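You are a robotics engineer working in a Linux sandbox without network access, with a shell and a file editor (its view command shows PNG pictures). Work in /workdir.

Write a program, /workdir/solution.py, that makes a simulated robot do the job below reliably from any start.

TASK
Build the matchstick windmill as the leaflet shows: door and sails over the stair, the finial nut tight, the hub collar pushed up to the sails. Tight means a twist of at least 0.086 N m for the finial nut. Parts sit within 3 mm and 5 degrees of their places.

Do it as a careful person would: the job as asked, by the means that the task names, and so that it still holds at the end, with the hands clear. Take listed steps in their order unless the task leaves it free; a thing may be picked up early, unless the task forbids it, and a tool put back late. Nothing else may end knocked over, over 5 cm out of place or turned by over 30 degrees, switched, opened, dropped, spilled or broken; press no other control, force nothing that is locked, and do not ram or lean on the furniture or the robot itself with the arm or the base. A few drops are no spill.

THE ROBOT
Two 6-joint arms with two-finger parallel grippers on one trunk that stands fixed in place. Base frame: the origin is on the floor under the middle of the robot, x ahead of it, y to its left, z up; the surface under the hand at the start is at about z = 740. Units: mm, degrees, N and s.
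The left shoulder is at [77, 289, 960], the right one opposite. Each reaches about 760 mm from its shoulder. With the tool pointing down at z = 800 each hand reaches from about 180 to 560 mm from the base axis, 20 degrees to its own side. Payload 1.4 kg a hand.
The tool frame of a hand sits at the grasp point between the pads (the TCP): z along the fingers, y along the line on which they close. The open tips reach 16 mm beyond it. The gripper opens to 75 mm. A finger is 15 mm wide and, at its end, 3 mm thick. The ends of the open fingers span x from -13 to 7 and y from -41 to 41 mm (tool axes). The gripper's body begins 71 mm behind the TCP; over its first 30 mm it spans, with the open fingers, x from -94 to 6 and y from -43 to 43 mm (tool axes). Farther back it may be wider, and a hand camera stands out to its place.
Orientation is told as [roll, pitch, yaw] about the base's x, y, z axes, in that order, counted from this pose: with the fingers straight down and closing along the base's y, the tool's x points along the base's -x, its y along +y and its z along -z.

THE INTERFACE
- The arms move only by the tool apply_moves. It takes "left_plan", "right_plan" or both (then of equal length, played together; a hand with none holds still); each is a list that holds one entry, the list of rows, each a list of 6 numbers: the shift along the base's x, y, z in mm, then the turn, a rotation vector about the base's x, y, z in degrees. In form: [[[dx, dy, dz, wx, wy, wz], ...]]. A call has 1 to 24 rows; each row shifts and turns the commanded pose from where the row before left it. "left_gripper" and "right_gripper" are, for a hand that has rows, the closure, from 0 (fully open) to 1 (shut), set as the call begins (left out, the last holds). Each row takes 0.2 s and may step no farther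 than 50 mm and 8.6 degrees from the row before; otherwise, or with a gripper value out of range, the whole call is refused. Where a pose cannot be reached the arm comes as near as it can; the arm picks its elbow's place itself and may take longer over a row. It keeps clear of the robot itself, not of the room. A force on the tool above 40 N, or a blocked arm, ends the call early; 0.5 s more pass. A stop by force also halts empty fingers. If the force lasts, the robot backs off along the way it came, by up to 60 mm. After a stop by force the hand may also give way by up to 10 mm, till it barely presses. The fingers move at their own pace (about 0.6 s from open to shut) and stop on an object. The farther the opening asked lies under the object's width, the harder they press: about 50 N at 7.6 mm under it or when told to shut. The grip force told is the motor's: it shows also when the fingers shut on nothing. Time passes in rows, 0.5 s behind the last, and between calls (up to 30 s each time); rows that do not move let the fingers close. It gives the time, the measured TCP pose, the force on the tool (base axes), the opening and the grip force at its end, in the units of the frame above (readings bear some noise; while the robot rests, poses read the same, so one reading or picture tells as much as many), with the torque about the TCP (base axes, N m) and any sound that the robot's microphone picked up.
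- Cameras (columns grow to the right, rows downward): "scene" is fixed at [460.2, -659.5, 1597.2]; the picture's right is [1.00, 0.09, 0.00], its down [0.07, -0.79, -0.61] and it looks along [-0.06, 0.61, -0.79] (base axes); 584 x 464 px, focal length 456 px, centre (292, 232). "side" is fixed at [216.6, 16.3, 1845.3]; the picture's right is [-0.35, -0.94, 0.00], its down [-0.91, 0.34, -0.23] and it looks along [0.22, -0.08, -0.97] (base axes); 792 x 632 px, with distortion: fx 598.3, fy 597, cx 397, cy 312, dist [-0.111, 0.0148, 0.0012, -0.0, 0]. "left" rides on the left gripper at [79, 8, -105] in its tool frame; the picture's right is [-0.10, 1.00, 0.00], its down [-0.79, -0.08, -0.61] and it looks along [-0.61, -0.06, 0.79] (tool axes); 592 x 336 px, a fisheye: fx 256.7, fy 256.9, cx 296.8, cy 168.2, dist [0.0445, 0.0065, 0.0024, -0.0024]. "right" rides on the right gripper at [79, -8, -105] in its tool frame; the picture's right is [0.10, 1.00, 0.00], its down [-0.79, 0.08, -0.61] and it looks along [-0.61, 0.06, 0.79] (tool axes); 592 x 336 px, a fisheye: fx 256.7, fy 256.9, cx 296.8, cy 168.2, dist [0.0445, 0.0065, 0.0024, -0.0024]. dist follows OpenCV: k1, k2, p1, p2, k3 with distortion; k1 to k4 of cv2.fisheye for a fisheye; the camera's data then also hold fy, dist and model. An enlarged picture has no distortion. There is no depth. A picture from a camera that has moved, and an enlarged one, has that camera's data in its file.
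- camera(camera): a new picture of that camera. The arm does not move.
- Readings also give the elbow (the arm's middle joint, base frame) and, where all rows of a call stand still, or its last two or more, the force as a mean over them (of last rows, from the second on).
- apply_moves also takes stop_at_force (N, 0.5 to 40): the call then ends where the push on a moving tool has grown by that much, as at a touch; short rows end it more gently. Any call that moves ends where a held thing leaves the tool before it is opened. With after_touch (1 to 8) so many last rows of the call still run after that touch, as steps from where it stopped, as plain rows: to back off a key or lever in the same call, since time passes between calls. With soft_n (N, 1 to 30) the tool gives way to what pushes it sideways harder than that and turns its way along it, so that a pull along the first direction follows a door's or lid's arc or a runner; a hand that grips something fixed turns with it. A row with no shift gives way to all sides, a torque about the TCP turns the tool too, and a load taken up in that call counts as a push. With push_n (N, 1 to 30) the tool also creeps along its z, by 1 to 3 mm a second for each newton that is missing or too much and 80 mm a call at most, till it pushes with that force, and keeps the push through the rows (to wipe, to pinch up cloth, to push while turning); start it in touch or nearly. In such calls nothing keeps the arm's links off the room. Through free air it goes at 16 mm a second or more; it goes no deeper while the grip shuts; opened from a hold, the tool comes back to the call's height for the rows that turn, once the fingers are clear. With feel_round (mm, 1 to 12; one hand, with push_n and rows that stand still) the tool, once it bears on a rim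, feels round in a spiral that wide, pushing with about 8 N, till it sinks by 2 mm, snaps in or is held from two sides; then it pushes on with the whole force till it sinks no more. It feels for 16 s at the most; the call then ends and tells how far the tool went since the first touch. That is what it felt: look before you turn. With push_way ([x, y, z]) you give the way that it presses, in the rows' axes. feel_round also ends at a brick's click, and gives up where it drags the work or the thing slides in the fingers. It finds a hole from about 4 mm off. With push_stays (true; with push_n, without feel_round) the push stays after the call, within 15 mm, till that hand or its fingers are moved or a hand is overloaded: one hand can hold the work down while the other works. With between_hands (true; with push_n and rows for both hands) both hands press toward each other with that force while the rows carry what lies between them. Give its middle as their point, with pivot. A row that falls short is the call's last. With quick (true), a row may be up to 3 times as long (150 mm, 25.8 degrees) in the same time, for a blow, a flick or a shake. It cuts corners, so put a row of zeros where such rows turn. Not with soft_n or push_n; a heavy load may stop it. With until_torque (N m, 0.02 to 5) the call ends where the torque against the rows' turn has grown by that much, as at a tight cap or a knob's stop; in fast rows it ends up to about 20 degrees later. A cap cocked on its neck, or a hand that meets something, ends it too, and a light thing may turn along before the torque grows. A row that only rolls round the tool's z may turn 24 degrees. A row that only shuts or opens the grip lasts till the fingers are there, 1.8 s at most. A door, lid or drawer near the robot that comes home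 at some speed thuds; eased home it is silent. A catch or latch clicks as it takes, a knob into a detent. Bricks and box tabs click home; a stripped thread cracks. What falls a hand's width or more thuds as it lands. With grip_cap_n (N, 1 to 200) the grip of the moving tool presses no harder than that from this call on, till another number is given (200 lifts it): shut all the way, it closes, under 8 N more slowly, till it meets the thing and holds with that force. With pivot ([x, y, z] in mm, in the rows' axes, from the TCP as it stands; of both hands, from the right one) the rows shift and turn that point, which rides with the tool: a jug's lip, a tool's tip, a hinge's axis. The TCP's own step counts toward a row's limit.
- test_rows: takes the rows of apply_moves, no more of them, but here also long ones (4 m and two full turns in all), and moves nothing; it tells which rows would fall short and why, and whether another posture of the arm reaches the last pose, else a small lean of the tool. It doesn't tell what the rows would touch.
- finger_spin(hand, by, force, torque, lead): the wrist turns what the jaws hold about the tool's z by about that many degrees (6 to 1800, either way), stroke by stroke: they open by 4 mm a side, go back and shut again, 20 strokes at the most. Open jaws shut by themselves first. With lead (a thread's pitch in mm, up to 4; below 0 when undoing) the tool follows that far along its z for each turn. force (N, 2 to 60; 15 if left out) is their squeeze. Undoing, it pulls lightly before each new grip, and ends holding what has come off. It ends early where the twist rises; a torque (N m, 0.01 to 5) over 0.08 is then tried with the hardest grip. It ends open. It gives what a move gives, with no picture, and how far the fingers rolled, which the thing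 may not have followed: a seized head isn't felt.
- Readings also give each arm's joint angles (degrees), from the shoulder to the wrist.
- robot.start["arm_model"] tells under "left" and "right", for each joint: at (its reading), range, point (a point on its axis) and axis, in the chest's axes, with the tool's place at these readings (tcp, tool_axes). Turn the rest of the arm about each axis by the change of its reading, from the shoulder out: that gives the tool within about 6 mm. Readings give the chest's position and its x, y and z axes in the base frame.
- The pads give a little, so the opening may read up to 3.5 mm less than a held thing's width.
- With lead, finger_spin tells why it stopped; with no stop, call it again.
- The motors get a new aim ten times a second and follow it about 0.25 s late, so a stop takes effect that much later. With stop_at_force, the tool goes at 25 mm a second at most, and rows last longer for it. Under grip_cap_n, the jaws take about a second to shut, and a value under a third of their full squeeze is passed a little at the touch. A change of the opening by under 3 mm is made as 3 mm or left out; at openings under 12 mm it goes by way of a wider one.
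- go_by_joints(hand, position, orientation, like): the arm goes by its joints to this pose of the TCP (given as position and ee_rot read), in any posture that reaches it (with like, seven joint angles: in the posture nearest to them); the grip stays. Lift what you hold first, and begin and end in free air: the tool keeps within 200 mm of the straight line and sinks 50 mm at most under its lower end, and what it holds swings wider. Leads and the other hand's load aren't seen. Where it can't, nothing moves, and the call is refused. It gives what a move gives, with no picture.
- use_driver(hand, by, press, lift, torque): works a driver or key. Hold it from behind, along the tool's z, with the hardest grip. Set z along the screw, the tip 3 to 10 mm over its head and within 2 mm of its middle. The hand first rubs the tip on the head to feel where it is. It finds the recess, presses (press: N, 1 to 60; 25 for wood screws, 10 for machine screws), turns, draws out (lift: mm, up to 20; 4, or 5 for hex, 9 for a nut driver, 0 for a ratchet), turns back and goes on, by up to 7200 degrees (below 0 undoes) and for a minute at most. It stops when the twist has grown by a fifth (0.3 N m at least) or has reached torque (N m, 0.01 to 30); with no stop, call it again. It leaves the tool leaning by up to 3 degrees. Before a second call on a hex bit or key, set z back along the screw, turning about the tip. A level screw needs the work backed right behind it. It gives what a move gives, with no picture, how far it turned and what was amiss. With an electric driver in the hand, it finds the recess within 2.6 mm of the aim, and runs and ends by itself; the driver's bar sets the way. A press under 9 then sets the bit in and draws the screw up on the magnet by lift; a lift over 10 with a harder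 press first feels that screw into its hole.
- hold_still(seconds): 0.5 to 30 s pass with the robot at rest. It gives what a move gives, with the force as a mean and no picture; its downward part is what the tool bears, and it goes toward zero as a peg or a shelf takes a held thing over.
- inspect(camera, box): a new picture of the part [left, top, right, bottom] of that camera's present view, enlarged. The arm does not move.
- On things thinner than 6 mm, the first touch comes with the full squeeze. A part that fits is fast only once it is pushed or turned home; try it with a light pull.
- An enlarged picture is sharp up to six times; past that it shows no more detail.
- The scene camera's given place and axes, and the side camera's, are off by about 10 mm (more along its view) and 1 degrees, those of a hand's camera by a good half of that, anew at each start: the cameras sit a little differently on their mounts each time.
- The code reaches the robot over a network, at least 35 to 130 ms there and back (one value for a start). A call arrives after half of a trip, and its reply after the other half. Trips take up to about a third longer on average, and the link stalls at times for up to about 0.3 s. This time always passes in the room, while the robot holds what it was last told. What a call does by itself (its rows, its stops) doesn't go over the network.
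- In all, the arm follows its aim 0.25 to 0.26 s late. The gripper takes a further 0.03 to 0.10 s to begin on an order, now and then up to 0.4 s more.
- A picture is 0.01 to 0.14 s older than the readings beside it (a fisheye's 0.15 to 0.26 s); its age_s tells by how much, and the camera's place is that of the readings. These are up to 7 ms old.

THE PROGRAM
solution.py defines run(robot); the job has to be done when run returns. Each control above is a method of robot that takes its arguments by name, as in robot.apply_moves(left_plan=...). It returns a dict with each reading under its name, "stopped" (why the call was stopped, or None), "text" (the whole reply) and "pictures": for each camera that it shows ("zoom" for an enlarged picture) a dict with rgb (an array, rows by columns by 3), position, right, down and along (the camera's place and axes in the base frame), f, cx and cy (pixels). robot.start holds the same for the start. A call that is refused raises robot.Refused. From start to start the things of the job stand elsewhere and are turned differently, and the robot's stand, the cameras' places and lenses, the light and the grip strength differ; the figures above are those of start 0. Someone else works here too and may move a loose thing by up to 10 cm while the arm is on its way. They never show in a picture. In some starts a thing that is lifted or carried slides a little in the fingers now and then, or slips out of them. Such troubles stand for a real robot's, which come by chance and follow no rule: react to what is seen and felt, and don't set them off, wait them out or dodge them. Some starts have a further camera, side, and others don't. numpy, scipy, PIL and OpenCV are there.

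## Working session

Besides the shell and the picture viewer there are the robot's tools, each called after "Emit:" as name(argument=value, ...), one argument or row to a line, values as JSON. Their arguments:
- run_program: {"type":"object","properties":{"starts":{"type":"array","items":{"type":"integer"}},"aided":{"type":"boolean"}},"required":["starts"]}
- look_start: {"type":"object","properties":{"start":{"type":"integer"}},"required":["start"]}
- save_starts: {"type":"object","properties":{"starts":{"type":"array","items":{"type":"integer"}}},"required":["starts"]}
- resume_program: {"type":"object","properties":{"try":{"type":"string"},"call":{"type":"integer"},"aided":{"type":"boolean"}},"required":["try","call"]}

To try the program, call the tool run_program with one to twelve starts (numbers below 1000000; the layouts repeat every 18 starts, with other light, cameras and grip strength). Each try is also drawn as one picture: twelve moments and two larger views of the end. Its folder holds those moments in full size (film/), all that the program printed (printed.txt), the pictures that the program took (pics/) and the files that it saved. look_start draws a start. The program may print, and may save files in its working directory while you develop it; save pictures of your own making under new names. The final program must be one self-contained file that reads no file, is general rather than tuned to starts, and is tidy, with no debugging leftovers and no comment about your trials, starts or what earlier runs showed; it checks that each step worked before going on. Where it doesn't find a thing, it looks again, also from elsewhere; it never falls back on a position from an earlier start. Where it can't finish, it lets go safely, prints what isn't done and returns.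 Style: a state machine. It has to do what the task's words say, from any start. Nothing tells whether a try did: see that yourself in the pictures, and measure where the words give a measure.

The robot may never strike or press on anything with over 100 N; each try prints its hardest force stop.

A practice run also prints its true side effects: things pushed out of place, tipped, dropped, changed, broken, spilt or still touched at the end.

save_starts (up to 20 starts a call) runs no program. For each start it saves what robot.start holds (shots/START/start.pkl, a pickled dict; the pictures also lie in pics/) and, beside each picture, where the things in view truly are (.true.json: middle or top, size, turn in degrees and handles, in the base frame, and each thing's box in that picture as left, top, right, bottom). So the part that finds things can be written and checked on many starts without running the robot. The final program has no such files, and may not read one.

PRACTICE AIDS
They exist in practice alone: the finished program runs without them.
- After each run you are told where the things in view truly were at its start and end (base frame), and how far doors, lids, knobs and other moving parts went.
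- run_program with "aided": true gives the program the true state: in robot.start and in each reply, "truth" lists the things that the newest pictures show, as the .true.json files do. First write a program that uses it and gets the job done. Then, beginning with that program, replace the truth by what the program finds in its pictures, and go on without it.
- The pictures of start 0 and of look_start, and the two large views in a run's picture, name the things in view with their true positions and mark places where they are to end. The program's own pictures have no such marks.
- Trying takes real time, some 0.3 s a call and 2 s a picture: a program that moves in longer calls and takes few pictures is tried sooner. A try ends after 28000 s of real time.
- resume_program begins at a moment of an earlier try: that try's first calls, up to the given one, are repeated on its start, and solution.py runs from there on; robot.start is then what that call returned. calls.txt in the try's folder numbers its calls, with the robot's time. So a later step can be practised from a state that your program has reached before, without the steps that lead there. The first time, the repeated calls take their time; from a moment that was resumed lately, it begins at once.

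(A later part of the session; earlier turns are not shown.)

View /workdir/tmp/scenes0.png

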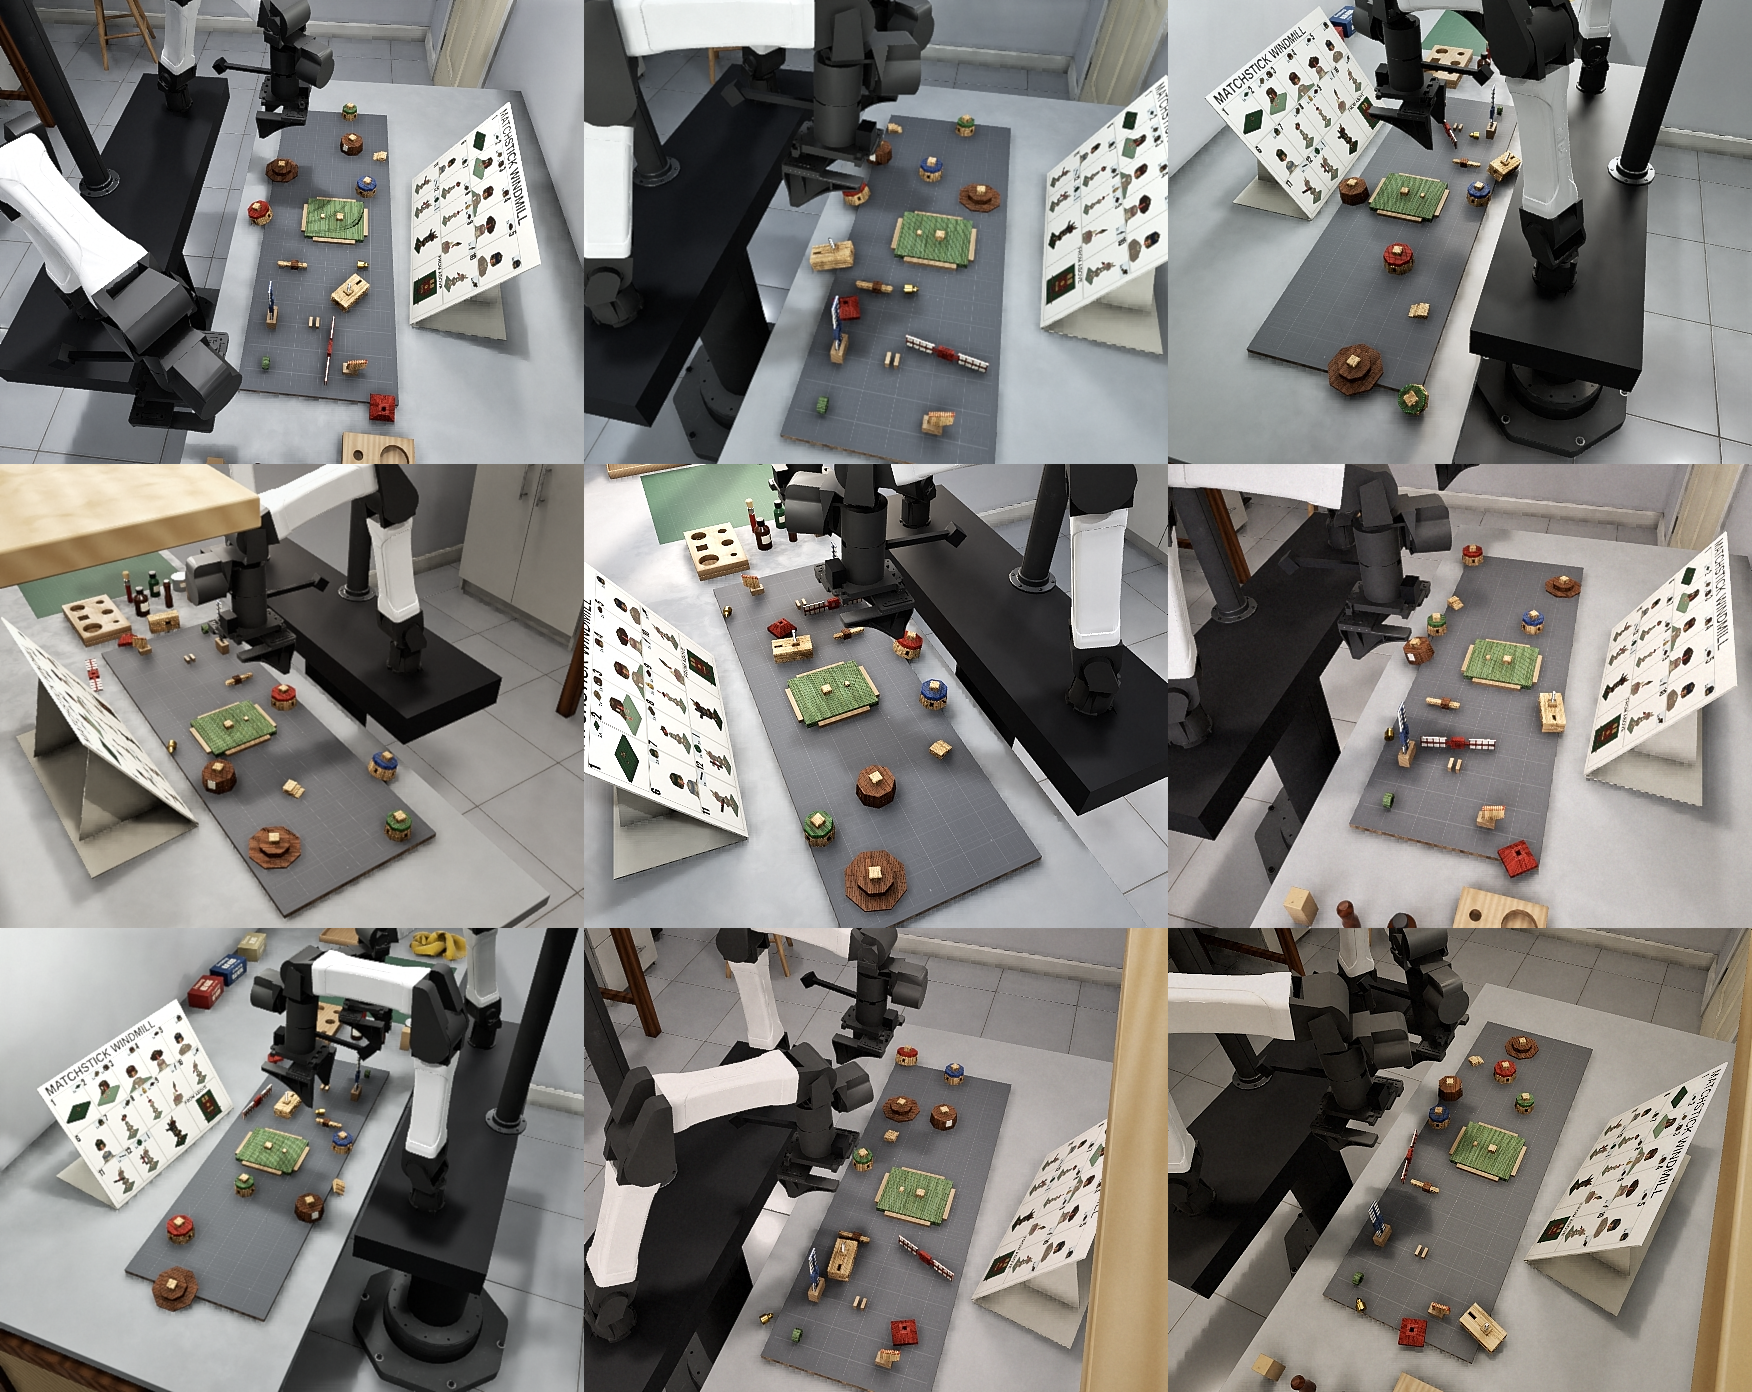

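View /workdir/tmp/scenes1.png

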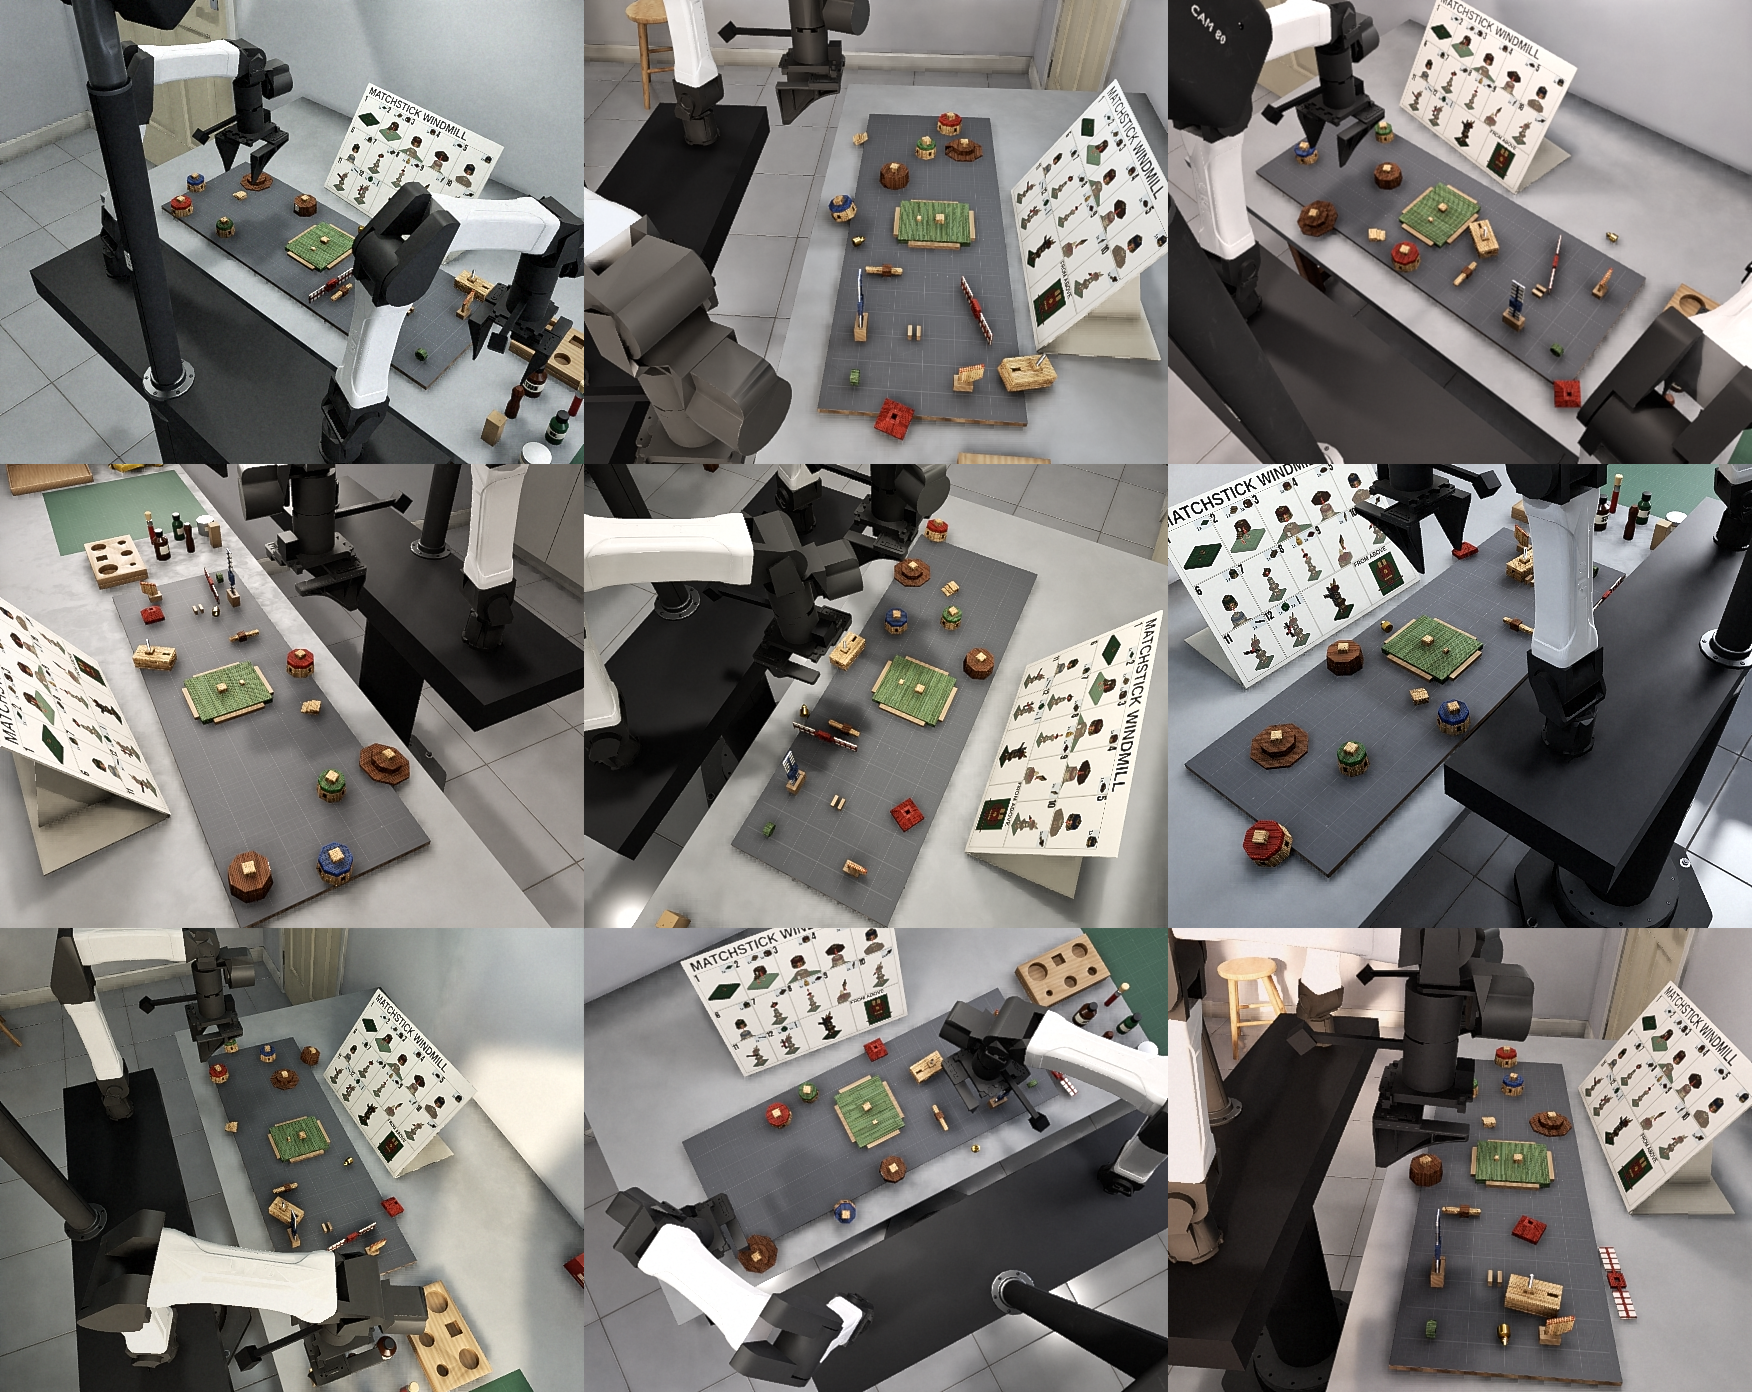

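```bash
cd /workdir; python3 -c "
import json,glob
for s in range(18):
    th={}
    for c in ['scene','side','left','right']:
        for t in json.load(open(f'shots/{s}/pics/000_{c}.true.json'))['things']:
            th[(t['name'],tuple(t['centre']))]=t
    print('---',s)
    for k,t in sorted(th.items()):
        print('  %-14s'%t['name'],t['centre'],t['size'],t['yaw'],t['tilt'],t['foot_top_z'], {a:b for a,b in t.items() if a not in ('name','centre','size','yaw','tilt','foot_top_z','box')} or '')
"
```

```text
--- 0
  burnisher      [389.0, -532.0, 779.0] [22.0, 22.0, 78.0] -90.0 0 [740.0, 818.0] 
  door stair     [599.0, 263.0, 758.0] [24.0, 32.0, 13.0] -99.0 0 [752.0, 765.0] 
  door tier      [522.0, 294.0, 772.0] [60.0, 60.0, 41.0] -36.0 0 [752.0, 793.0] 
  finial nut     [557.0, -95.0, 761.0] [18.0, 18.0, 25.0] -7.0 90 [752.0, 770.0] 
  hub collar     [374.0, -340.0, 763.0] [22.0, 22.0, 12.0] -90.0 90 [752.0, 774.0] 
  medium tier    [562.0, 138.0, 772.0] [49.0, 49.0, 41.0] -32.0 0 [752.0, 793.0] 
  mill gallery   [343.0, 188.0, 766.0] [84.0, 84.0, 29.0] 92.0 0 [752.0, 781.0] 
  mill head      [529.0, -172.0, 781.0] [40.0, 75.0, 58.0] -40.0 0 [752.0, 810.0] 
  mill roof      [594.0, -401.0, 759.0] [44.0, 44.0, 22.0] 0.0 24 [740.0, 778.0] 
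  narrow tier    [513.0, 434.0, 772.0] [44.0, 44.0, 41.0] -128.0 0 [752.0, 793.0] 
  rubbing cork   [319.0, -532.0, 771.0] [26.0, 26.0, 62.0] -90.0 0 [740.0, 802.0] 
  sail arm       [374.0, -245.0, 818.0] [132.0, 7.0, 24.0] 178.0 90 [752.0, 884.0] 
  sail arm       [493.0, -302.0, 764.0] [132.0, 7.0, 24.0] -94.0 0 [752.0, 776.0] 
  tail vane      [543.0, -335.0, 778.0] [5.0, 34.0, 53.0] -90.0 0 [752.0, 805.0] 
  wide tier      [306.0, 31.0, 768.0] [55.0, 55.0, 41.0] -115.0 16 [738.0, 798.0] 
  wind shaft     [401.0, -110.0, 760.0] [16.0, 16.0, 65.0] -90.0 90 [752.0, 768.0] 
--- 1
  door stair     [347.0, 380.0, 758.0] [24.0, 32.0, 13.0] 103.0 0 [752.0, 765.0] 
  door tier      [329.0, 268.0, 772.0] [60.0, 60.0, 41.0] -16.0 0 [752.0, 793.0] 
  finial nut     [467.0, -102.0, 761.0] [18.0, 18.0, 25.0] 18.0 90 [752.0, 770.0] 
  hub collar     [374.0, -340.0, 763.0] [22.0, 22.0, 12.0] -90.0 90 [752.0, 774.0] 
  medium tier    [455.0, 230.0, 772.0] [49.0, 49.0, 41.0] 174.0 0 [752.0, 793.0] 
  mill gallery   [566.0, 171.0, 766.0] [84.0, 84.0, 29.0] -178.0 0 [752.0, 781.0] 
  mill ground    [489.0, 30.0, 763.0] [116.0, 136.0, 23.0] -90.0 0 [752.0, 775.0] 
  mill head      [306.0, -56.0, 778.0] [40.0, 75.0, 58.0] 100.0 13 [740.0, 815.0] 
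  mill roof      [363.0, -163.0, 763.0] [44.0, 44.0, 22.0] -71.0 0 [752.0, 774.0] 
  narrow tier    [514.0, 413.0, 772.0] [44.0, 44.0, 41.0] -40.0 0 [752.0, 793.0] 
  sail arm       [374.0, -245.0, 818.0] [132.0, 7.0, 24.0] -6.0 90 [752.0, 884.0] 
  sail arm       [539.0, -220.0, 764.0] [132.0, 7.0, 24.0] -11.0 0 [752.0, 776.0] 
  tail vane      [543.0, -335.0, 778.0] [5.0, 34.0, 53.0] -90.0 0 [752.0, 805.0] 
  wide tier      [306.0, 130.0, 768.0] [55.0, 55.0, 41.0] -59.0 17 [738.0, 799.0] 
  wind shaft     [400.0, -110.0, 760.0] [16.0, 16.0, 65.0] -90.0 90 [752.0, 768.0] 
  windmill kit board [474.0, 30.0, 759.0] [840.0, 300.0, 38.0] -90.0 0 [740.0, 778.0] 
--- 2
  door stair     [273.0, 356.0, 758.0] [24.0, 32.0, 13.0] 97.0 0 [752.0, 765.0] 
  door tier      [506.0, 104.0, 772.0] [60.0, 60.0, 41.0] 84.0 0 [752.0, 793.0] 
  finial nut     [312.0, -169.0, 761.0] [18.0, 18.0, 25.0] 15.0 90 [752.0, 770.0] 
  hub collar     [274.0, -290.0, 763.0] [22.0, 22.0, 12.0] -90.0 90 [752.0, 774.0] 
  medium tier    [246.0, 42.0, 772.0] [49.0, 49.0, 41.0] 73.0 0 [752.0, 793.0] 
  mill gallery   [335.0, 486.0, 766.0] [84.0, 84.0, 29.0] 75.0 0 [752.0, 781.0] 
  mill ground    [389.0, 80.0, 763.0] [116.0, 136.0, 23.0] -90.0 0 [752.0, 775.0] 
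  mill head      [210.0, -70.0, 778.0] [40.0, 75.0, 58.0] 155.0 18 [740.0, 816.0] 
  mill roof      [464.0, -168.0, 763.0] [44.0, 44.0, 22.0] -134.0 0 [752.0, 774.0] 
  narrow tier    [228.0, 516.0, 768.0] [44.0, 44.0, 41.0] 51.0 24 [736.0, 799.0] 
  sail arm       [274.0, -195.0, 818.0] [132.0, 7.0, 24.0] 5.0 90 [752.0, 884.0] 
  sail arm       [378.0, -171.0, 764.0] [132.0, 7.0, 24.0] -56.0 0 [752.0, 776.0] 
  tail vane      [443.0, -285.0, 778.0] [5.0, 34.0, 53.0] -90.0 0 [752.0, 805.0] 
  wide tier      [346.0, 259.0, 772.0] [55.0, 55.0, 41.0] -177.0 0 [752.0, 793.0] 
  wind shaft     [300.0, -60.0, 760.0] [16.0, 16.0, 65.0] -90.0 90 [752.0, 768.0] 
  windmill kit board [374.0, 80.0, 759.0] [840.0, 300.0, 38.0] -90.0 0 [740.0, 778.0] 
--- 3
  burnisher      [289.0, -382.0, 779.0] [22.0, 22.0, 78.0] -90.0 0 [740.0, 818.0] 
  door stair     [377.0, 392.0, 758.0] [24.0, 32.0, 13.0] -152.0 0 [752.0, 765.0] 
  door tier      [480.0, 299.0, 772.0] [60.0, 60.0, 41.0] 127.0 0 [752.0, 793.0] 
  finial nut     [520.0, 175.0, 761.0] [18.0, 18.0, 25.0] 122.0 90 [752.0, 770.0] 
  hub collar     [274.0, -190.0, 763.0] [22.0, 22.0, 12.0] -90.0 90 [752.0, 774.0] 
  medium tier    [203.0, 431.0, 767.0] [49.0, 49.0, 41.0] 104.0 17 [739.0, 795.0] 
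  mill gallery   [472.0, 484.0, 766.0] [84.0, 84.0, 29.0] 152.0 0 [752.0, 781.0] 
  mill head      [343.0, -298.0, 760.0] [40.0, 75.0, 58.0] -98.0 90 [740.0, 780.0] 
  mill roof      [452.0, -254.0, 759.0] [44.0, 44.0, 22.0] 63.0 17 [740.0, 778.0] 
  narrow tier    [278.0, 563.0, 772.0] [44.0, 44.0, 41.0] -4.0 0 [752.0, 793.0] 
  sail arm       [274.0, -95.0, 818.0] [132.0, 7.0, 24.0] -165.0 90 [752.0, 884.0] 
  sail arm       [565.0, -173.0, 743.0] [132.0, 7.0, 24.0] -101.0 90 [740.0, 747.0] 
  tail vane      [443.0, -185.0, 778.0] [5.0, 34.0, 53.0] -90.0 0 [752.0, 805.0] 
  wax brush      [369.0, -462.0, 785.0] [17.0, 17.0, 90.0] -90.0 0 [740.0, 830.0] 
  wide tier      [256.0, 157.0, 772.0] [55.0, 55.0, 41.0] 103.0 0 [752.0, 793.0] 
  wind shaft     [300.0, 40.0, 760.0] [16.0, 16.0, 65.0] -90.0 90 [752.0, 768.0] 
--- 4
  door stair     [268.0, 225.0, 758.0] [24.0, 32.0, 13.0] -65.0 0 [752.0, 765.0] 
  door tier      [398.0, 253.0, 772.0] [60.0, 60.0, 41.0] -82.0 0 [752.0, 793.0] 
  finial nut     [514.0, -278.0, 761.0] [18.0, 18.0, 25.0] 106.0 90 [752.0, 770.0] 
  hub collar     [274.0, -340.0, 763.0] [22.0, 22.0, 12.0] -90.0 90 [752.0, 774.0] 
  medium tier    [225.0, 117.0, 772.0] [49.0, 49.0, 41.0] -127.0 0 [752.0, 793.0] 
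  mill gallery   [457.0, 386.0, 766.0] [84.0, 84.0, 29.0] 72.0 0 [752.0, 781.0] 
  mill ground    [389.0, 30.0, 763.0] [116.0, 136.0, 23.0] -90.0 0 [752.0, 775.0] 
  mill head      [421.0, -105.0, 781.0] [40.0, 75.0, 58.0] -101.0 0 [752.0, 810.0] 
  mill roof      [421.0, -183.0, 763.0] [44.0, 44.0, 22.0] 111.0 0 [752.0, 774.0] 
  narrow tier    [503.0, 286.0, 772.0] [44.0, 44.0, 41.0] 111.0 0 [752.0, 793.0] 
  sail arm       [274.0, -245.0, 818.0] [132.0, 7.0, 24.0] 175.0 90 [752.0, 884.0] 
  sail arm       [297.0, -210.0, 764.0] [132.0, 7.0, 24.0] 178.0 0 [752.0, 776.0] 
  tail vane      [443.0, -335.0, 778.0] [5.0, 34.0, 53.0] -90.0 0 [752.0, 805.0] 
  wide tier      [204.0, -27.0, 768.0] [55.0, 55.0, 41.0] 61.0 16 [738.0, 798.0] 
  wind shaft     [300.0, -110.0, 760.0] [16.0, 16.0, 65.0] -90.0 90 [752.0, 768.0] 
  windmill kit board [374.0, 30.0, 759.0] [840.0, 300.0, 38.0] -90.0 0 [740.0, 778.0] 
--- 5
  door stair     [342.0, 263.0, 758.0] [24.0, 32.0, 13.0] 56.0 0 [752.0, 765.0] 
  door tier      [308.0, 73.0, 769.0] [60.0, 60.0, 41.0] -11.0 17 [739.0, 798.0] 
  finial nut     [326.0, -155.0, 760.0] [18.0, 18.0, 25.0] 19.0 90 [749.0, 772.0] 
  hub collar     [374.0, -290.0, 763.0] [22.0, 22.0, 12.0] -90.0 90 [752.0, 774.0] 
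  medium tier    [531.0, 220.0, 772.0] [49.0, 49.0, 41.0] 44.0 0 [752.0, 793.0] 
  mill gallery   [581.0, 393.0, 766.0] [84.0, 84.0, 29.0] 143.0 0 [752.0, 781.0] 
  mill ground    [489.0, 80.0, 763.0] [116.0, 136.0, 23.0] -90.0 0 [752.0, 775.0] 
  mill head      [605.0, -39.0, 781.0] [40.0, 75.0, 58.0] -167.0 0 [752.0, 810.0] 
  mill roof      [591.0, -336.0, 763.0] [44.0, 44.0, 22.0] -143.0 0 [752.0, 774.0] 
  narrow tier    [325.0, 163.0, 772.0] [44.0, 44.0, 41.0] 21.0 0 [752.0, 793.0] 
  sail arm       [374.0, -195.0, 818.0] [132.0, 7.0, 24.0] 7.0 90 [752.0, 884.0] 
  sail arm       [453.0, -151.0, 764.0] [132.0, 7.0, 24.0] -170.0 0 [752.0, 776.0] 
  tail vane      [543.0, -285.0, 778.0] [5.0, 34.0, 53.0] -90.0 0 [752.0, 805.0] 
  wide tier      [335.0, 470.0, 772.0] [55.0, 55.0, 41.0] 19.0 0 [752.0, 793.0] 
  wind shaft     [401.0, -60.0, 760.0] [16.0, 16.0, 65.0] -90.0 90 [752.0, 768.0] 
  windmill kit board [474.0, 80.0, 759.0] [840.0, 300.0, 38.0] -90.0 0 [740.0, 778.0] 
--- 6
  door stair     [257.0, 228.0, 752.0] [24.0, 32.0, 13.0] -154.0 35 [740.0, 765.0] 
  door tier      [292.0, 323.0, 772.0] [60.0, 60.0, 41.0] -134.0 0 [752.0, 793.0] 
  finial nut     [387.0, 9.0, 761.0] [18.0, 18.0, 25.0] 14.0 90 [752.0, 770.0] 
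  hub collar     [324.0, -190.0, 763.0] [22.0, 22.0, 12.0] -90.0 90 [752.0, 774.0] 
  medium tier    [295.0, 101.0, 772.0] [49.0, 49.0, 41.0] 59.0 0 [752.0, 793.0] 
  mill gallery   [458.0, 606.0, 765.0] [84.0, 84.0, 29.0] 0.0 16 [740.0, 791.0] 
  mill ground    [439.0, 180.0, 763.0] [116.0, 136.0, 23.0] -90.0 0 [752.0, 775.0] 
  mill head      [467.0, 17.0, 781.0] [40.0, 75.0, 58.0] 175.0 0 [752.0, 810.0] 
  mill roof      [589.0, -182.0, 759.0] [44.0, 44.0, 22.0] -66.0 17 [740.0, 778.0] 
  narrow tier    [447.0, 315.0, 772.0] [44.0, 44.0, 41.0] -12.0 0 [752.0, 793.0] 
  sail arm       [324.0, -95.0, 818.0] [132.0, 7.0, 24.0] -3.0 90 [752.0, 884.0] 
  sail arm       [545.0, 31.0, 764.0] [132.0, 7.0, 24.0] -98.0 0 [752.0, 776.0] 
  tail vane      [493.0, -185.0, 778.0] [5.0, 34.0, 53.0] -90.0 0 [752.0, 805.0] 
  wide tier      [515.0, 478.0, 772.0] [55.0, 55.0, 41.0] 163.0 0 [752.0, 793.0] 
  wind shaft     [350.0, 40.0, 760.0] [16.0, 16.0, 65.0] -90.0 90 [752.0, 768.0] 
  windmill kit board [424.0, 180.0, 759.0] [840.0, 300.0, 38.0] -90.0 0 [740.0, 778.0] 
--- 7
  door stair     [340.0, 334.0, 758.0] [24.0, 32.0, 13.0] 177.0 0 [752.0, 765.0] 
  door tier      [442.0, 420.0, 772.0] [60.0, 60.0, 41.0] 38.0 0 [752.0, 793.0] 
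  finial nut     [255.0, -168.0, 748.0] [18.0, 18.0, 25.0] 142.0 90 [737.0, 760.0] 
  hub collar     [324.0, -190.0, 763.0] [22.0, 22.0, 12.0] -90.0 90 [752.0, 774.0] 
  medium tier    [431.0, 578.0, 772.0] [49.0, 49.0, 41.0] -33.0 0 [752.0, 793.0] 
  mill gallery   [336.0, 428.0, 766.0] [84.0, 84.0, 29.0] 167.0 0 [752.0, 781.0] 
  mill ground    [439.0, 180.0, 763.0] [116.0, 136.0, 23.0] -90.0 0 [752.0, 775.0] 
  mill head      [349.0, -19.0, 781.0] [40.0, 75.0, 58.0] -175.0 0 [752.0, 810.0] 
  mill roof      [502.0, -125.0, 763.0] [44.0, 44.0, 22.0] -157.0 0 [752.0, 774.0] 
  narrow tier    [304.0, 236.0, 772.0] [44.0, 44.0, 41.0] 140.0 0 [752.0, 793.0] 
  sail arm       [324.0, -95.0, 818.0] [132.0, 7.0, 24.0] -12.0 90 [752.0, 884.0] 
  sail arm       [499.0, 33.0, 764.0] [132.0, 7.0, 24.0] 156.0 0 [752.0, 776.0] 
  tail vane      [493.0, -185.0, 778.0] [5.0, 34.0, 53.0] -90.0 0 [752.0, 805.0] 
  wide tier      [298.0, 616.0, 768.0] [55.0, 55.0, 41.0] 177.0 18 [740.0, 797.0] 
  wind shaft     [350.0, 40.0, 760.0] [16.0, 16.0, 65.0] -90.0 90 [752.0, 768.0] 
  windmill kit board [424.0, 180.0, 759.0] [840.0, 300.0, 38.0] -90.0 0 [740.0, 778.0] 
--- 8
  door stair     [357.0, 335.0, 758.0] [24.0, 32.0, 13.0] 143.0 0 [752.0, 765.0] 
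  door tier      [338.0, 213.0, 772.0] [60.0, 60.0, 41.0] 113.0 0 [752.0, 793.0] 
  finial nut     [401.0, -329.0, 761.0] [18.0, 18.0, 25.0] 139.0 90 [752.0, 770.0] 
  hub collar     [374.0, -290.0, 763.0] [22.0, 22.0, 12.0] -90.0 90 [752.0, 774.0] 
  medium tier    [351.0, 120.0, 772.0] [49.0, 49.0, 41.0] 105.0 0 [752.0, 793.0] 
  mill gallery   [448.0, 430.0, 766.0] [84.0, 84.0, 29.0] 123.0 0 [752.0, 781.0] 
  mill ground    [489.0, 80.0, 763.0] [116.0, 136.0, 23.0] -90.0 0 [752.0, 775.0] 
  mill head      [621.0, -282.0, 781.0] [40.0, 75.0, 58.0] 69.0 0 [752.0, 810.0] 
  mill roof      [510.0, -335.0, 763.0] [44.0, 44.0, 22.0] 17.0 0 [752.0, 774.0] 
  narrow tier    [521.0, 237.0, 772.0] [44.0, 44.0, 41.0] 30.0 0 [752.0, 793.0] 
  sail arm       [337.0, -5.0, 764.0] [132.0, 7.0, 24.0] 104.0 0 [752.0, 776.0] 
  sail arm       [374.0, -195.0, 818.0] [132.0, 7.0, 24.0] 17.0 90 [752.0, 884.0] 
  tail vane      [543.0, -285.0, 778.0] [5.0, 34.0, 53.0] -90.0 0 [752.0, 805.0] 
  wide tier      [442.0, 317.0, 772.0] [55.0, 55.0, 41.0] -56.0 0 [752.0, 793.0] 
  wind shaft     [400.0, -60.0, 760.0] [16.0, 16.0, 65.0] -90.0 90 [752.0, 768.0] 
  windmill kit board [474.0, 80.0, 759.0] [840.0, 300.0, 38.0] -90.0 0 [740.0, 778.0] 
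--- 9
  burnisher      [389.0, -432.0, 779.0] [22.0, 22.0, 78.0] -90.0 0 [740.0, 818.0] 
  door stair     [494.0, 430.0, 758.0] [24.0, 32.0, 13.0] 172.0 0 [752.0, 765.0] 
  door tier      [572.0, 264.0, 772.0] [60.0, 60.0, 41.0] -95.0 0 [752.0, 793.0] 
  finial nut     [595.0, 95.0, 761.0] [18.0, 18.0, 25.0] -141.0 90 [752.0, 770.0] 
  hub collar     [374.0, -240.0, 763.0] [22.0, 22.0, 12.0] -90.0 90 [752.0, 774.0] 
  medium tier    [442.0, 549.0, 772.0] [49.0, 49.0, 41.0] -89.0 0 [752.0, 793.0] 
  mill gallery   [572.0, 448.0, 766.0] [84.0, 84.0, 29.0] -14.0 0 [752.0, 781.0] 
  mill head      [613.0, -209.0, 781.0] [40.0, 75.0, 58.0] -179.0 0 [752.0, 810.0] 
  mill roof      [467.0, -81.0, 763.0] [44.0, 44.0, 22.0] 69.0 0 [752.0, 774.0] 
  narrow tier    [368.0, 343.0, 772.0] [44.0, 44.0, 41.0] 170.0 0 [752.0, 793.0] 
  rubbing cork   [319.0, -432.0, 771.0] [26.0, 26.0, 62.0] -90.0 0 [740.0, 802.0] 
  sail arm       [374.0, -145.0, 818.0] [132.0, 7.0, 24.0] -174.0 90 [752.0, 884.0] 
  sail arm       [398.0, 19.0, 764.0] [132.0, 7.0, 24.0] 176.0 0 [752.0, 776.0] 
  tail vane      [543.0, -235.0, 778.0] [5.0, 34.0, 53.0] -90.0 0 [752.0, 805.0] 
  wide tier      [349.0, 492.0, 772.0] [55.0, 55.0, 41.0] 97.0 0 [752.0, 793.0] 
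  wind shaft     [401.0, -10.0, 760.0] [16.0, 16.0, 65.0] -90.0 90 [752.0, 768.0] 
--- 10
  door stair     [363.0, 483.0, 754.0] [24.0, 32.0, 13.0] 100.0 32 [740.0, 768.0] 
  door tier      [453.0, 319.0, 772.0] [60.0, 60.0, 41.0] -107.0 0 [752.0, 793.0] 
  finial nut     [399.0, 115.0, 761.0] [18.0, 18.0, 25.0] -33.0 90 [752.0, 770.0] 
  hub collar     [424.0, -190.0, 763.0] [22.0, 22.0, 12.0] -90.0 90 [752.0, 774.0] 
  medium tier    [353.0, 209.0, 767.0] [49.0, 49.0, 41.0] 79.0 17 [739.0, 795.0] 
  mill gallery   [604.0, 445.0, 766.0] [84.0, 84.0, 29.0] -90.0 0 [752.0, 781.0] 
  mill head      [684.0, -163.0, 779.0] [40.0, 75.0, 58.0] 111.0 16 [740.0, 819.0] 
  mill roof      [486.0, -251.0, 760.0] [44.0, 44.0, 22.0] 162.0 20 [740.0, 780.0] 
  narrow tier    [518.0, 429.0, 772.0] [44.0, 44.0, 41.0] -63.0 0 [752.0, 793.0] 
  rubbing cork   [369.0, -382.0, 771.0] [26.0, 26.0, 62.0] -90.0 0 [740.0, 802.0] 
  sail arm       [424.0, -95.0, 818.0] [132.0, 7.0, 24.0] -167.0 90 [752.0, 884.0] 
  sail arm       [609.0, -43.0, 764.0] [132.0, 7.0, 24.0] 108.0 0 [752.0, 776.0] 
  tail vane      [593.0, -185.0, 778.0] [5.0, 34.0, 53.0] -90.0 0 [752.0, 805.0] 
  wax tin        [369.0, -462.0, 760.0] [48.0, 48.0, 40.0] -90.0 0 [740.0, 780.0] 
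  wide tier      [573.0, 540.0, 772.0] [55.0, 55.0, 41.0] -151.0 0 [752.0, 793.0] 
  wind shaft     [450.0, 40.0, 760.0] [16.0, 16.0, 65.0] -90.0 90 [752.0, 768.0] 
--- 11
  burnisher      [389.0, -332.0, 779.0] [22.0, 22.0, 78.0] -90.0 0 [740.0, 818.0] 
  door stair     [363.0, 294.0, 758.0] [24.0, 32.0, 13.0] 45.0 0 [752.0, 765.0] 
  door tier      [497.0, 390.0, 772.0] [60.0, 60.0, 41.0] -151.0 0 [752.0, 793.0] 
  finial nut     [675.0, -82.0, 748.0] [18.0, 18.0, 25.0] 175.0 90 [737.0, 760.0] 
  hub collar     [374.0, -140.0, 763.0] [22.0, 22.0, 12.0] -90.0 90 [752.0, 774.0] 
  medium tier    [430.0, 591.0, 772.0] [49.0, 49.0, 41.0] 26.0 0 [752.0, 793.0] 
  mill gallery   [315.0, 429.0, 765.0] [84.0, 84.0, 29.0] 24.0 13 [738.0, 792.0] 
  mill head      [489.0, 113.0, 781.0] [40.0, 75.0, 58.0] -35.0 0 [752.0, 810.0] 
  mill roof      [319.0, -198.0, 759.0] [44.0, 44.0, 22.0] 39.0 23 [740.0, 778.0] 
  narrow tier    [597.0, 499.0, 772.0] [44.0, 44.0, 41.0] -130.0 0 [752.0, 793.0] 
  rubbing cork   [319.0, -332.0, 771.0] [26.0, 26.0, 62.0] -90.0 0 [740.0, 802.0] 
  sail arm       [374.0, -45.0, 818.0] [132.0, 7.0, 24.0] -10.0 90 [752.0, 884.0] 
  sail arm       [529.0, -35.0, 764.0] [132.0, 7.0, 24.0] 24.0 0 [752.0, 776.0] 
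  tail vane      [543.0, -135.0, 778.0] [5.0, 34.0, 53.0] -90.0 0 [752.0, 805.0] 
  wide tier      [355.0, 206.0, 772.0] [55.0, 55.0, 41.0] -162.0 0 [752.0, 793.0] 
  wind shaft     [400.0, 90.0, 760.0] [16.0, 16.0, 65.0] -90.0 90 [752.0, 768.0] 
--- 12
  burnisher      [389.0, -432.0, 779.0] [22.0, 22.0, 78.0] -90.0 0 [740.0, 818.0] 
  door stair     [365.0, 235.0, 758.0] [24.0, 32.0, 13.0] 53.0 0 [752.0, 765.0] 
  door tier      [588.0, 494.0, 772.0] [60.0, 60.0, 41.0] -99.0 0 [752.0, 793.0] 
  finial nut     [425.0, -121.0, 761.0] [18.0, 18.0, 25.0] -111.0 90 [752.0, 770.0] 
  hub collar     [374.0, -240.0, 763.0] [22.0, 22.0, 12.0] -90.0 90 [752.0, 774.0] 
  medium tier    [473.0, 527.0, 772.0] [49.0, 49.0, 41.0] -1.0 0 [752.0, 793.0] 
  mill gallery   [307.0, 399.0, 763.0] [84.0, 84.0, 29.0] 11.0 12 [739.0, 787.0] 
  mill head      [590.0, -15.0, 781.0] [40.0, 75.0, 58.0] 56.0 0 [752.0, 810.0] 
  mill roof      [557.0, -169.0, 763.0] [44.0, 44.0, 22.0] 179.0 0 [752.0, 774.0] 
  narrow tier    [416.0, 409.0, 772.0] [44.0, 44.0, 41.0] 32.0 0 [752.0, 793.0] 
  rubbing cork   [319.0, -432.0, 771.0] [26.0, 26.0, 62.0] -90.0 0 [740.0, 802.0] 
  sail arm       [374.0, -145.0, 818.0] [132.0, 7.0, 24.0] -99.0 90 [752.0, 884.0] 
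  sail arm       [402.0, -218.0, 764.0] [132.0, 7.0, 24.0] 85.0 0 [752.0, 776.0] 
  tail vane      [543.0, -235.0, 778.0] [5.0, 34.0, 53.0] -90.0 0 [752.0, 805.0] 
  wide tier      [334.0, 125.0, 772.0] [55.0, 55.0, 41.0] -72.0 0 [752.0, 793.0] 
  wind shaft     [400.0, -10.0, 760.0] [16.0, 16.0, 65.0] -90.0 90 [752.0, 768.0] 
--- 13
  door stair     [406.0, 360.0, 758.0] [24.0, 32.0, 13.0] -32.0 0 [752.0, 765.0] 
  door tier      [535.0, 192.0, 772.0] [60.0, 60.0, 41.0] 157.0 0 [752.0, 793.0] 
  finial nut     [257.0, -54.0, 749.0] [18.0, 18.0, 25.0] 120.0 90 [740.0, 758.0] 
  hub collar     [324.0, -290.0, 763.0] [22.0, 22.0, 12.0] -90.0 90 [752.0, 774.0] 
  medium tier    [335.0, 217.0, 772.0] [49.0, 49.0, 41.0] 25.0 0 [752.0, 793.0] 
  mill gallery   [306.0, 371.0, 766.0] [84.0, 84.0, 29.0] 160.0 0 [752.0, 781.0] 
  mill ground    [439.0, 80.0, 763.0] [116.0, 136.0, 23.0] -90.0 0 [752.0, 775.0] 
  mill head      [276.0, 100.0, 781.0] [40.0, 75.0, 58.0] -7.0 0 [752.0, 810.0] 
  mill roof      [529.0, -160.0, 763.0] [44.0, 44.0, 22.0] 149.0 0 [752.0, 774.0] 
  narrow tier    [440.0, 278.0, 772.0] [44.0, 44.0, 41.0] 59.0 0 [752.0, 793.0] 
  sail arm       [324.0, -195.0, 818.0] [132.0, 7.0, 24.0] -15.0 90 [752.0, 884.0] 
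  sail arm       [327.0, -93.0, 764.0] [132.0, 7.0, 24.0] -176.0 0 [752.0, 776.0] 
  tail vane      [493.0, -285.0, 778.0] [5.0, 34.0, 53.0] -90.0 0 [752.0, 805.0] 
  wide tier      [307.0, 519.0, 768.0] [55.0, 55.0, 41.0] -30.0 16 [738.0, 798.0] 
  wind shaft     [350.0, -60.0, 760.0] [16.0, 16.0, 65.0] -90.0 90 [752.0, 768.0] 
  windmill kit board [424.0, 80.0, 759.0] [840.0, 300.0, 38.0] -90.0 0 [740.0, 778.0] 
--- 14
  door stair     [334.0, 283.0, 758.0] [24.0, 32.0, 13.0] 55.0 0 [752.0, 765.0] 
  door tier      [487.0, 297.0, 772.0] [60.0, 60.0, 41.0] 38.0 0 [752.0, 793.0] 
  finial nut     [495.0, 185.0, 761.0] [18.0, 18.0, 25.0] 15.0 90 [752.0, 770.0] 
  hub collar     [274.0, -190.0, 763.0] [22.0, 22.0, 12.0] -90.0 90 [752.0, 774.0] 
  medium tier    [254.0, 295.0, 772.0] [49.0, 49.0, 41.0] 148.0 0 [752.0, 793.0] 
  mill gallery   [435.0, 492.0, 766.0] [84.0, 84.0, 29.0] 45.0 0 [752.0, 781.0] 
  mill ground    [389.0, 180.0, 763.0] [116.0, 136.0, 23.0] -90.0 0 [752.0, 775.0] 
  mill head      [391.0, -124.0, 781.0] [40.0, 75.0, 58.0] 171.0 0 [752.0, 810.0] 
  mill roof      [533.0, -105.0, 760.0] [44.0, 44.0, 22.0] 150.0 20 [740.0, 781.0] 
  narrow tier    [322.0, 449.0, 772.0] [44.0, 44.0, 41.0] 103.0 0 [752.0, 793.0] 
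  sail arm       [217.0, -138.0, 752.0] [132.0, 7.0, 24.0] -87.0 0 [740.0, 764.0] 
  sail arm       [274.0, -95.0, 818.0] [132.0, 7.0, 24.0] -176.0 90 [752.0, 884.0] 
  tail vane      [443.0, -185.0, 778.0] [5.0, 34.0, 53.0] -90.0 0 [752.0, 805.0] 
  wide tier      [315.0, 620.0, 768.0] [55.0, 55.0, 41.0] 30.0 16 [738.0, 798.0] 
  wind shaft     [300.0, 40.0, 760.0] [16.0, 16.0, 65.0] -90.0 90 [752.0, 768.0] 
  windmill kit board [374.0, 180.0, 759.0] [840.0, 300.0, 38.0] -90.0 0 [740.0, 778.0] 
--- 15
  burnisher      [389.0, -432.0, 779.0] [22.0, 22.0, 78.0] -90.0 0 [740.0, 818.0] 
  door stair     [324.0, 235.0, 758.0] [24.0, 32.0, 13.0] -115.0 0 [752.0, 765.0] 
  door tier      [642.0, 431.0, 768.0] [60.0, 60.0, 41.0] 103.0 15 [739.0, 798.0] 
  finial nut     [582.0, 9.0, 761.0] [18.0, 18.0, 25.0] -167.0 90 [752.0, 770.0] 
  hub collar     [374.0, -240.0, 763.0] [22.0, 22.0, 12.0] -90.0 90 [752.0, 774.0] 
  medium tier    [513.0, 482.0, 772.0] [49.0, 49.0, 41.0] 79.0 0 [752.0, 793.0] 
  mill gallery   [530.0, 365.0, 766.0] [84.0, 84.0, 29.0] -180.0 0 [752.0, 781.0] 
  mill head      [380.0, -77.0, 781.0] [40.0, 75.0, 58.0] -143.0 0 [752.0, 810.0] 
  mill roof      [637.0, -146.0, 759.0] [44.0, 44.0, 22.0] -78.0 19 [740.0, 778.0] 
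  narrow tier    [412.0, 567.0, 767.0] [44.0, 44.0, 41.0] -6.0 21 [739.0, 795.0] 
  rubbing cork   [319.0, -432.0, 771.0] [26.0, 26.0, 62.0] -90.0 0 [740.0, 802.0] 
  sail arm       [374.0, -145.0, 818.0] [132.0, 7.0, 24.0] -150.0 90 [752.0, 884.0] 
  sail arm       [502.0, -191.0, 764.0] [132.0, 7.0, 24.0] -171.0 0 [752.0, 776.0] 
  tail vane      [543.0, -235.0, 778.0] [5.0, 34.0, 53.0] -90.0 0 [752.0, 805.0] 
  wide tier      [342.0, 447.0, 772.0] [55.0, 55.0, 41.0] -75.0 0 [752.0, 793.0] 
  wind shaft     [401.0, -10.0, 760.0] [16.0, 16.0, 65.0] -90.0 90 [752.0, 768.0] 
--- 16
  door stair     [381.0, 520.0, 746.0] [24.0, 32.0, 13.0] -104.0 0 [740.0, 753.0] 
  door tier      [293.0, 93.0, 772.0] [60.0, 60.0, 41.0] -176.0 0 [752.0, 793.0] 
  finial nut     [250.0, -102.0, 752.0] [18.0, 18.0, 25.0] -149.0 0 [740.0, 765.0] 
  hub collar     [324.0, -290.0, 763.0] [22.0, 22.0, 12.0] -90.0 90 [752.0, 774.0] 
  medium tier    [254.0, 234.0, 767.0] [49.0, 49.0, 41.0] 151.0 17 [738.0, 797.0] 
  mill gallery   [259.0, 451.0, 764.0] [84.0, 84.0, 29.0] 8.0 12 [739.0, 788.0] 
  mill ground    [439.0, 80.0, 763.0] [116.0, 136.0, 23.0] -90.0 0 [752.0, 775.0] 
  mill head      [469.0, -90.0, 781.0] [40.0, 75.0, 58.0] 6.0 0 [752.0, 810.0] 
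  mill roof      [566.0, -2.0, 763.0] [44.0, 44.0, 22.0] 0.0 0 [752.0, 774.0] 
  narrow tier    [542.0, 186.0, 772.0] [44.0, 44.0, 41.0] -35.0 0 [752.0, 793.0] 
  sail arm       [322.0, -363.0, 748.0] [132.0, 7.0, 24.0] 10.0 113 [739.0, 758.0] 
  sail arm       [324.0, -195.0, 818.0] [132.0, 7.0, 24.0] -130.0 90 [752.0, 884.0] 
  tail vane      [493.0, -285.0, 778.0] [5.0, 34.0, 53.0] -90.0 0 [752.0, 805.0] 
  wide tier      [524.0, 271.0, 772.0] [55.0, 55.0, 41.0] 90.0 0 [752.0, 793.0] 
  wind shaft     [350.0, -60.0, 760.0] [16.0, 16.0, 65.0] -90.0 90 [752.0, 768.0] 
  windmill kit board [424.0, 80.0, 759.0] [840.0, 300.0, 38.0] -90.0 0 [740.0, 778.0] 
--- 17
  door stair     [442.0, 167.0, 758.0] [24.0, 32.0, 13.0] -170.0 0 [752.0, 765.0] 
  door tier      [329.0, -15.0, 772.0] [60.0, 60.0, 41.0] 130.0 0 [752.0, 793.0] 
  finial nut     [473.0, -342.0, 761.0] [18.0, 18.0, 25.0] -85.0 90 [752.0, 770.0] 
  hub collar     [374.0, -340.0, 763.0] [22.0, 22.0, 12.0] -90.0 90 [752.0, 774.0] 
  medium tier    [494.0, 306.0, 772.0] [49.0, 49.0, 41.0] -15.0 0 [752.0, 793.0] 
  mill gallery   [573.0, 173.0, 766.0] [84.0, 84.0, 29.0] -76.0 0 [752.0, 781.0] 
  mill ground    [489.0, 30.0, 763.0] [116.0, 136.0, 23.0] -90.0 0 [752.0, 775.0] 
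  mill head      [514.0, -278.0, 781.0] [40.0, 75.0, 58.0] -102.0 0 [752.0, 810.0] 
  mill roof      [515.0, -140.0, 763.0] [44.0, 44.0, 22.0] 64.0 0 [752.0, 774.0] 
  narrow tier    [392.0, 283.0, 772.0] [44.0, 44.0, 41.0] 114.0 0 [752.0, 793.0] 
  sail arm       [374.0, -245.0, 818.0] [132.0, 7.0, 24.0] 79.0 90 [752.0, 884.0] 
  sail arm       [647.0, -223.0, 743.0] [132.0, 7.0, 24.0] 95.0 90 [740.0, 747.0] 
  tail vane      [543.0, -335.0, 778.0] [5.0, 34.0, 53.0] -90.0 0 [752.0, 805.0] 
  wide tier      [479.0, 442.0, 772.0] [55.0, 55.0, 41.0] -175.0 0 [752.0, 793.0] 
  wind shaft     [400.0, -110.0, 760.0] [16.0, 16.0, 65.0] -90.0 90 [752.0, 768.0] 
  windmill kit board [474.0, 30.0, 759.0] [840.0, 300.0, 38.0] -90.0 0 [740.0, 778.0] 
```

```bash
cd /workdir; cat > solution.py <<'EOF'
import numpy as np
def run(robot):
    s=robot.start
    print(s.keys())
    r=robot.inspect(camera='side', box=[160,45,440,260])
    print(r['text']); print({k:(v if k!='rgb' else v.shape) for k,v in r['pictures']['zoom'].items()})
    for box in ([170,110,280,200],[250,85,360,175],[330,60,440,150],[190,170,300,260],[270,140,380,230],[335,120,445,210]):
        r=robot.inspect(camera='side', box=box)
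        print({k:(v if k!='rgb' else v.shape) for k,v in r['pictures']['zoom'].items()})
    r=robot.inspect(camera='left', box=[180,30,400,130])
    print(r['text']); print({k:(v if k!='rgb' else v.shape) for k,v in r['pictures']['zoom'].items()})
    r=robot.apply_moves(left_plan=[[[0,0,10,0,0,0]]*3])
    print(r['text']); print(r.keys(), r['pictures'].keys())
    r=robot.camera(camera='left')
    print(r['text']); print(r.keys(), r['pictures'].keys())
    print(dir(robot))
EOF
```

```text
(no output)
```

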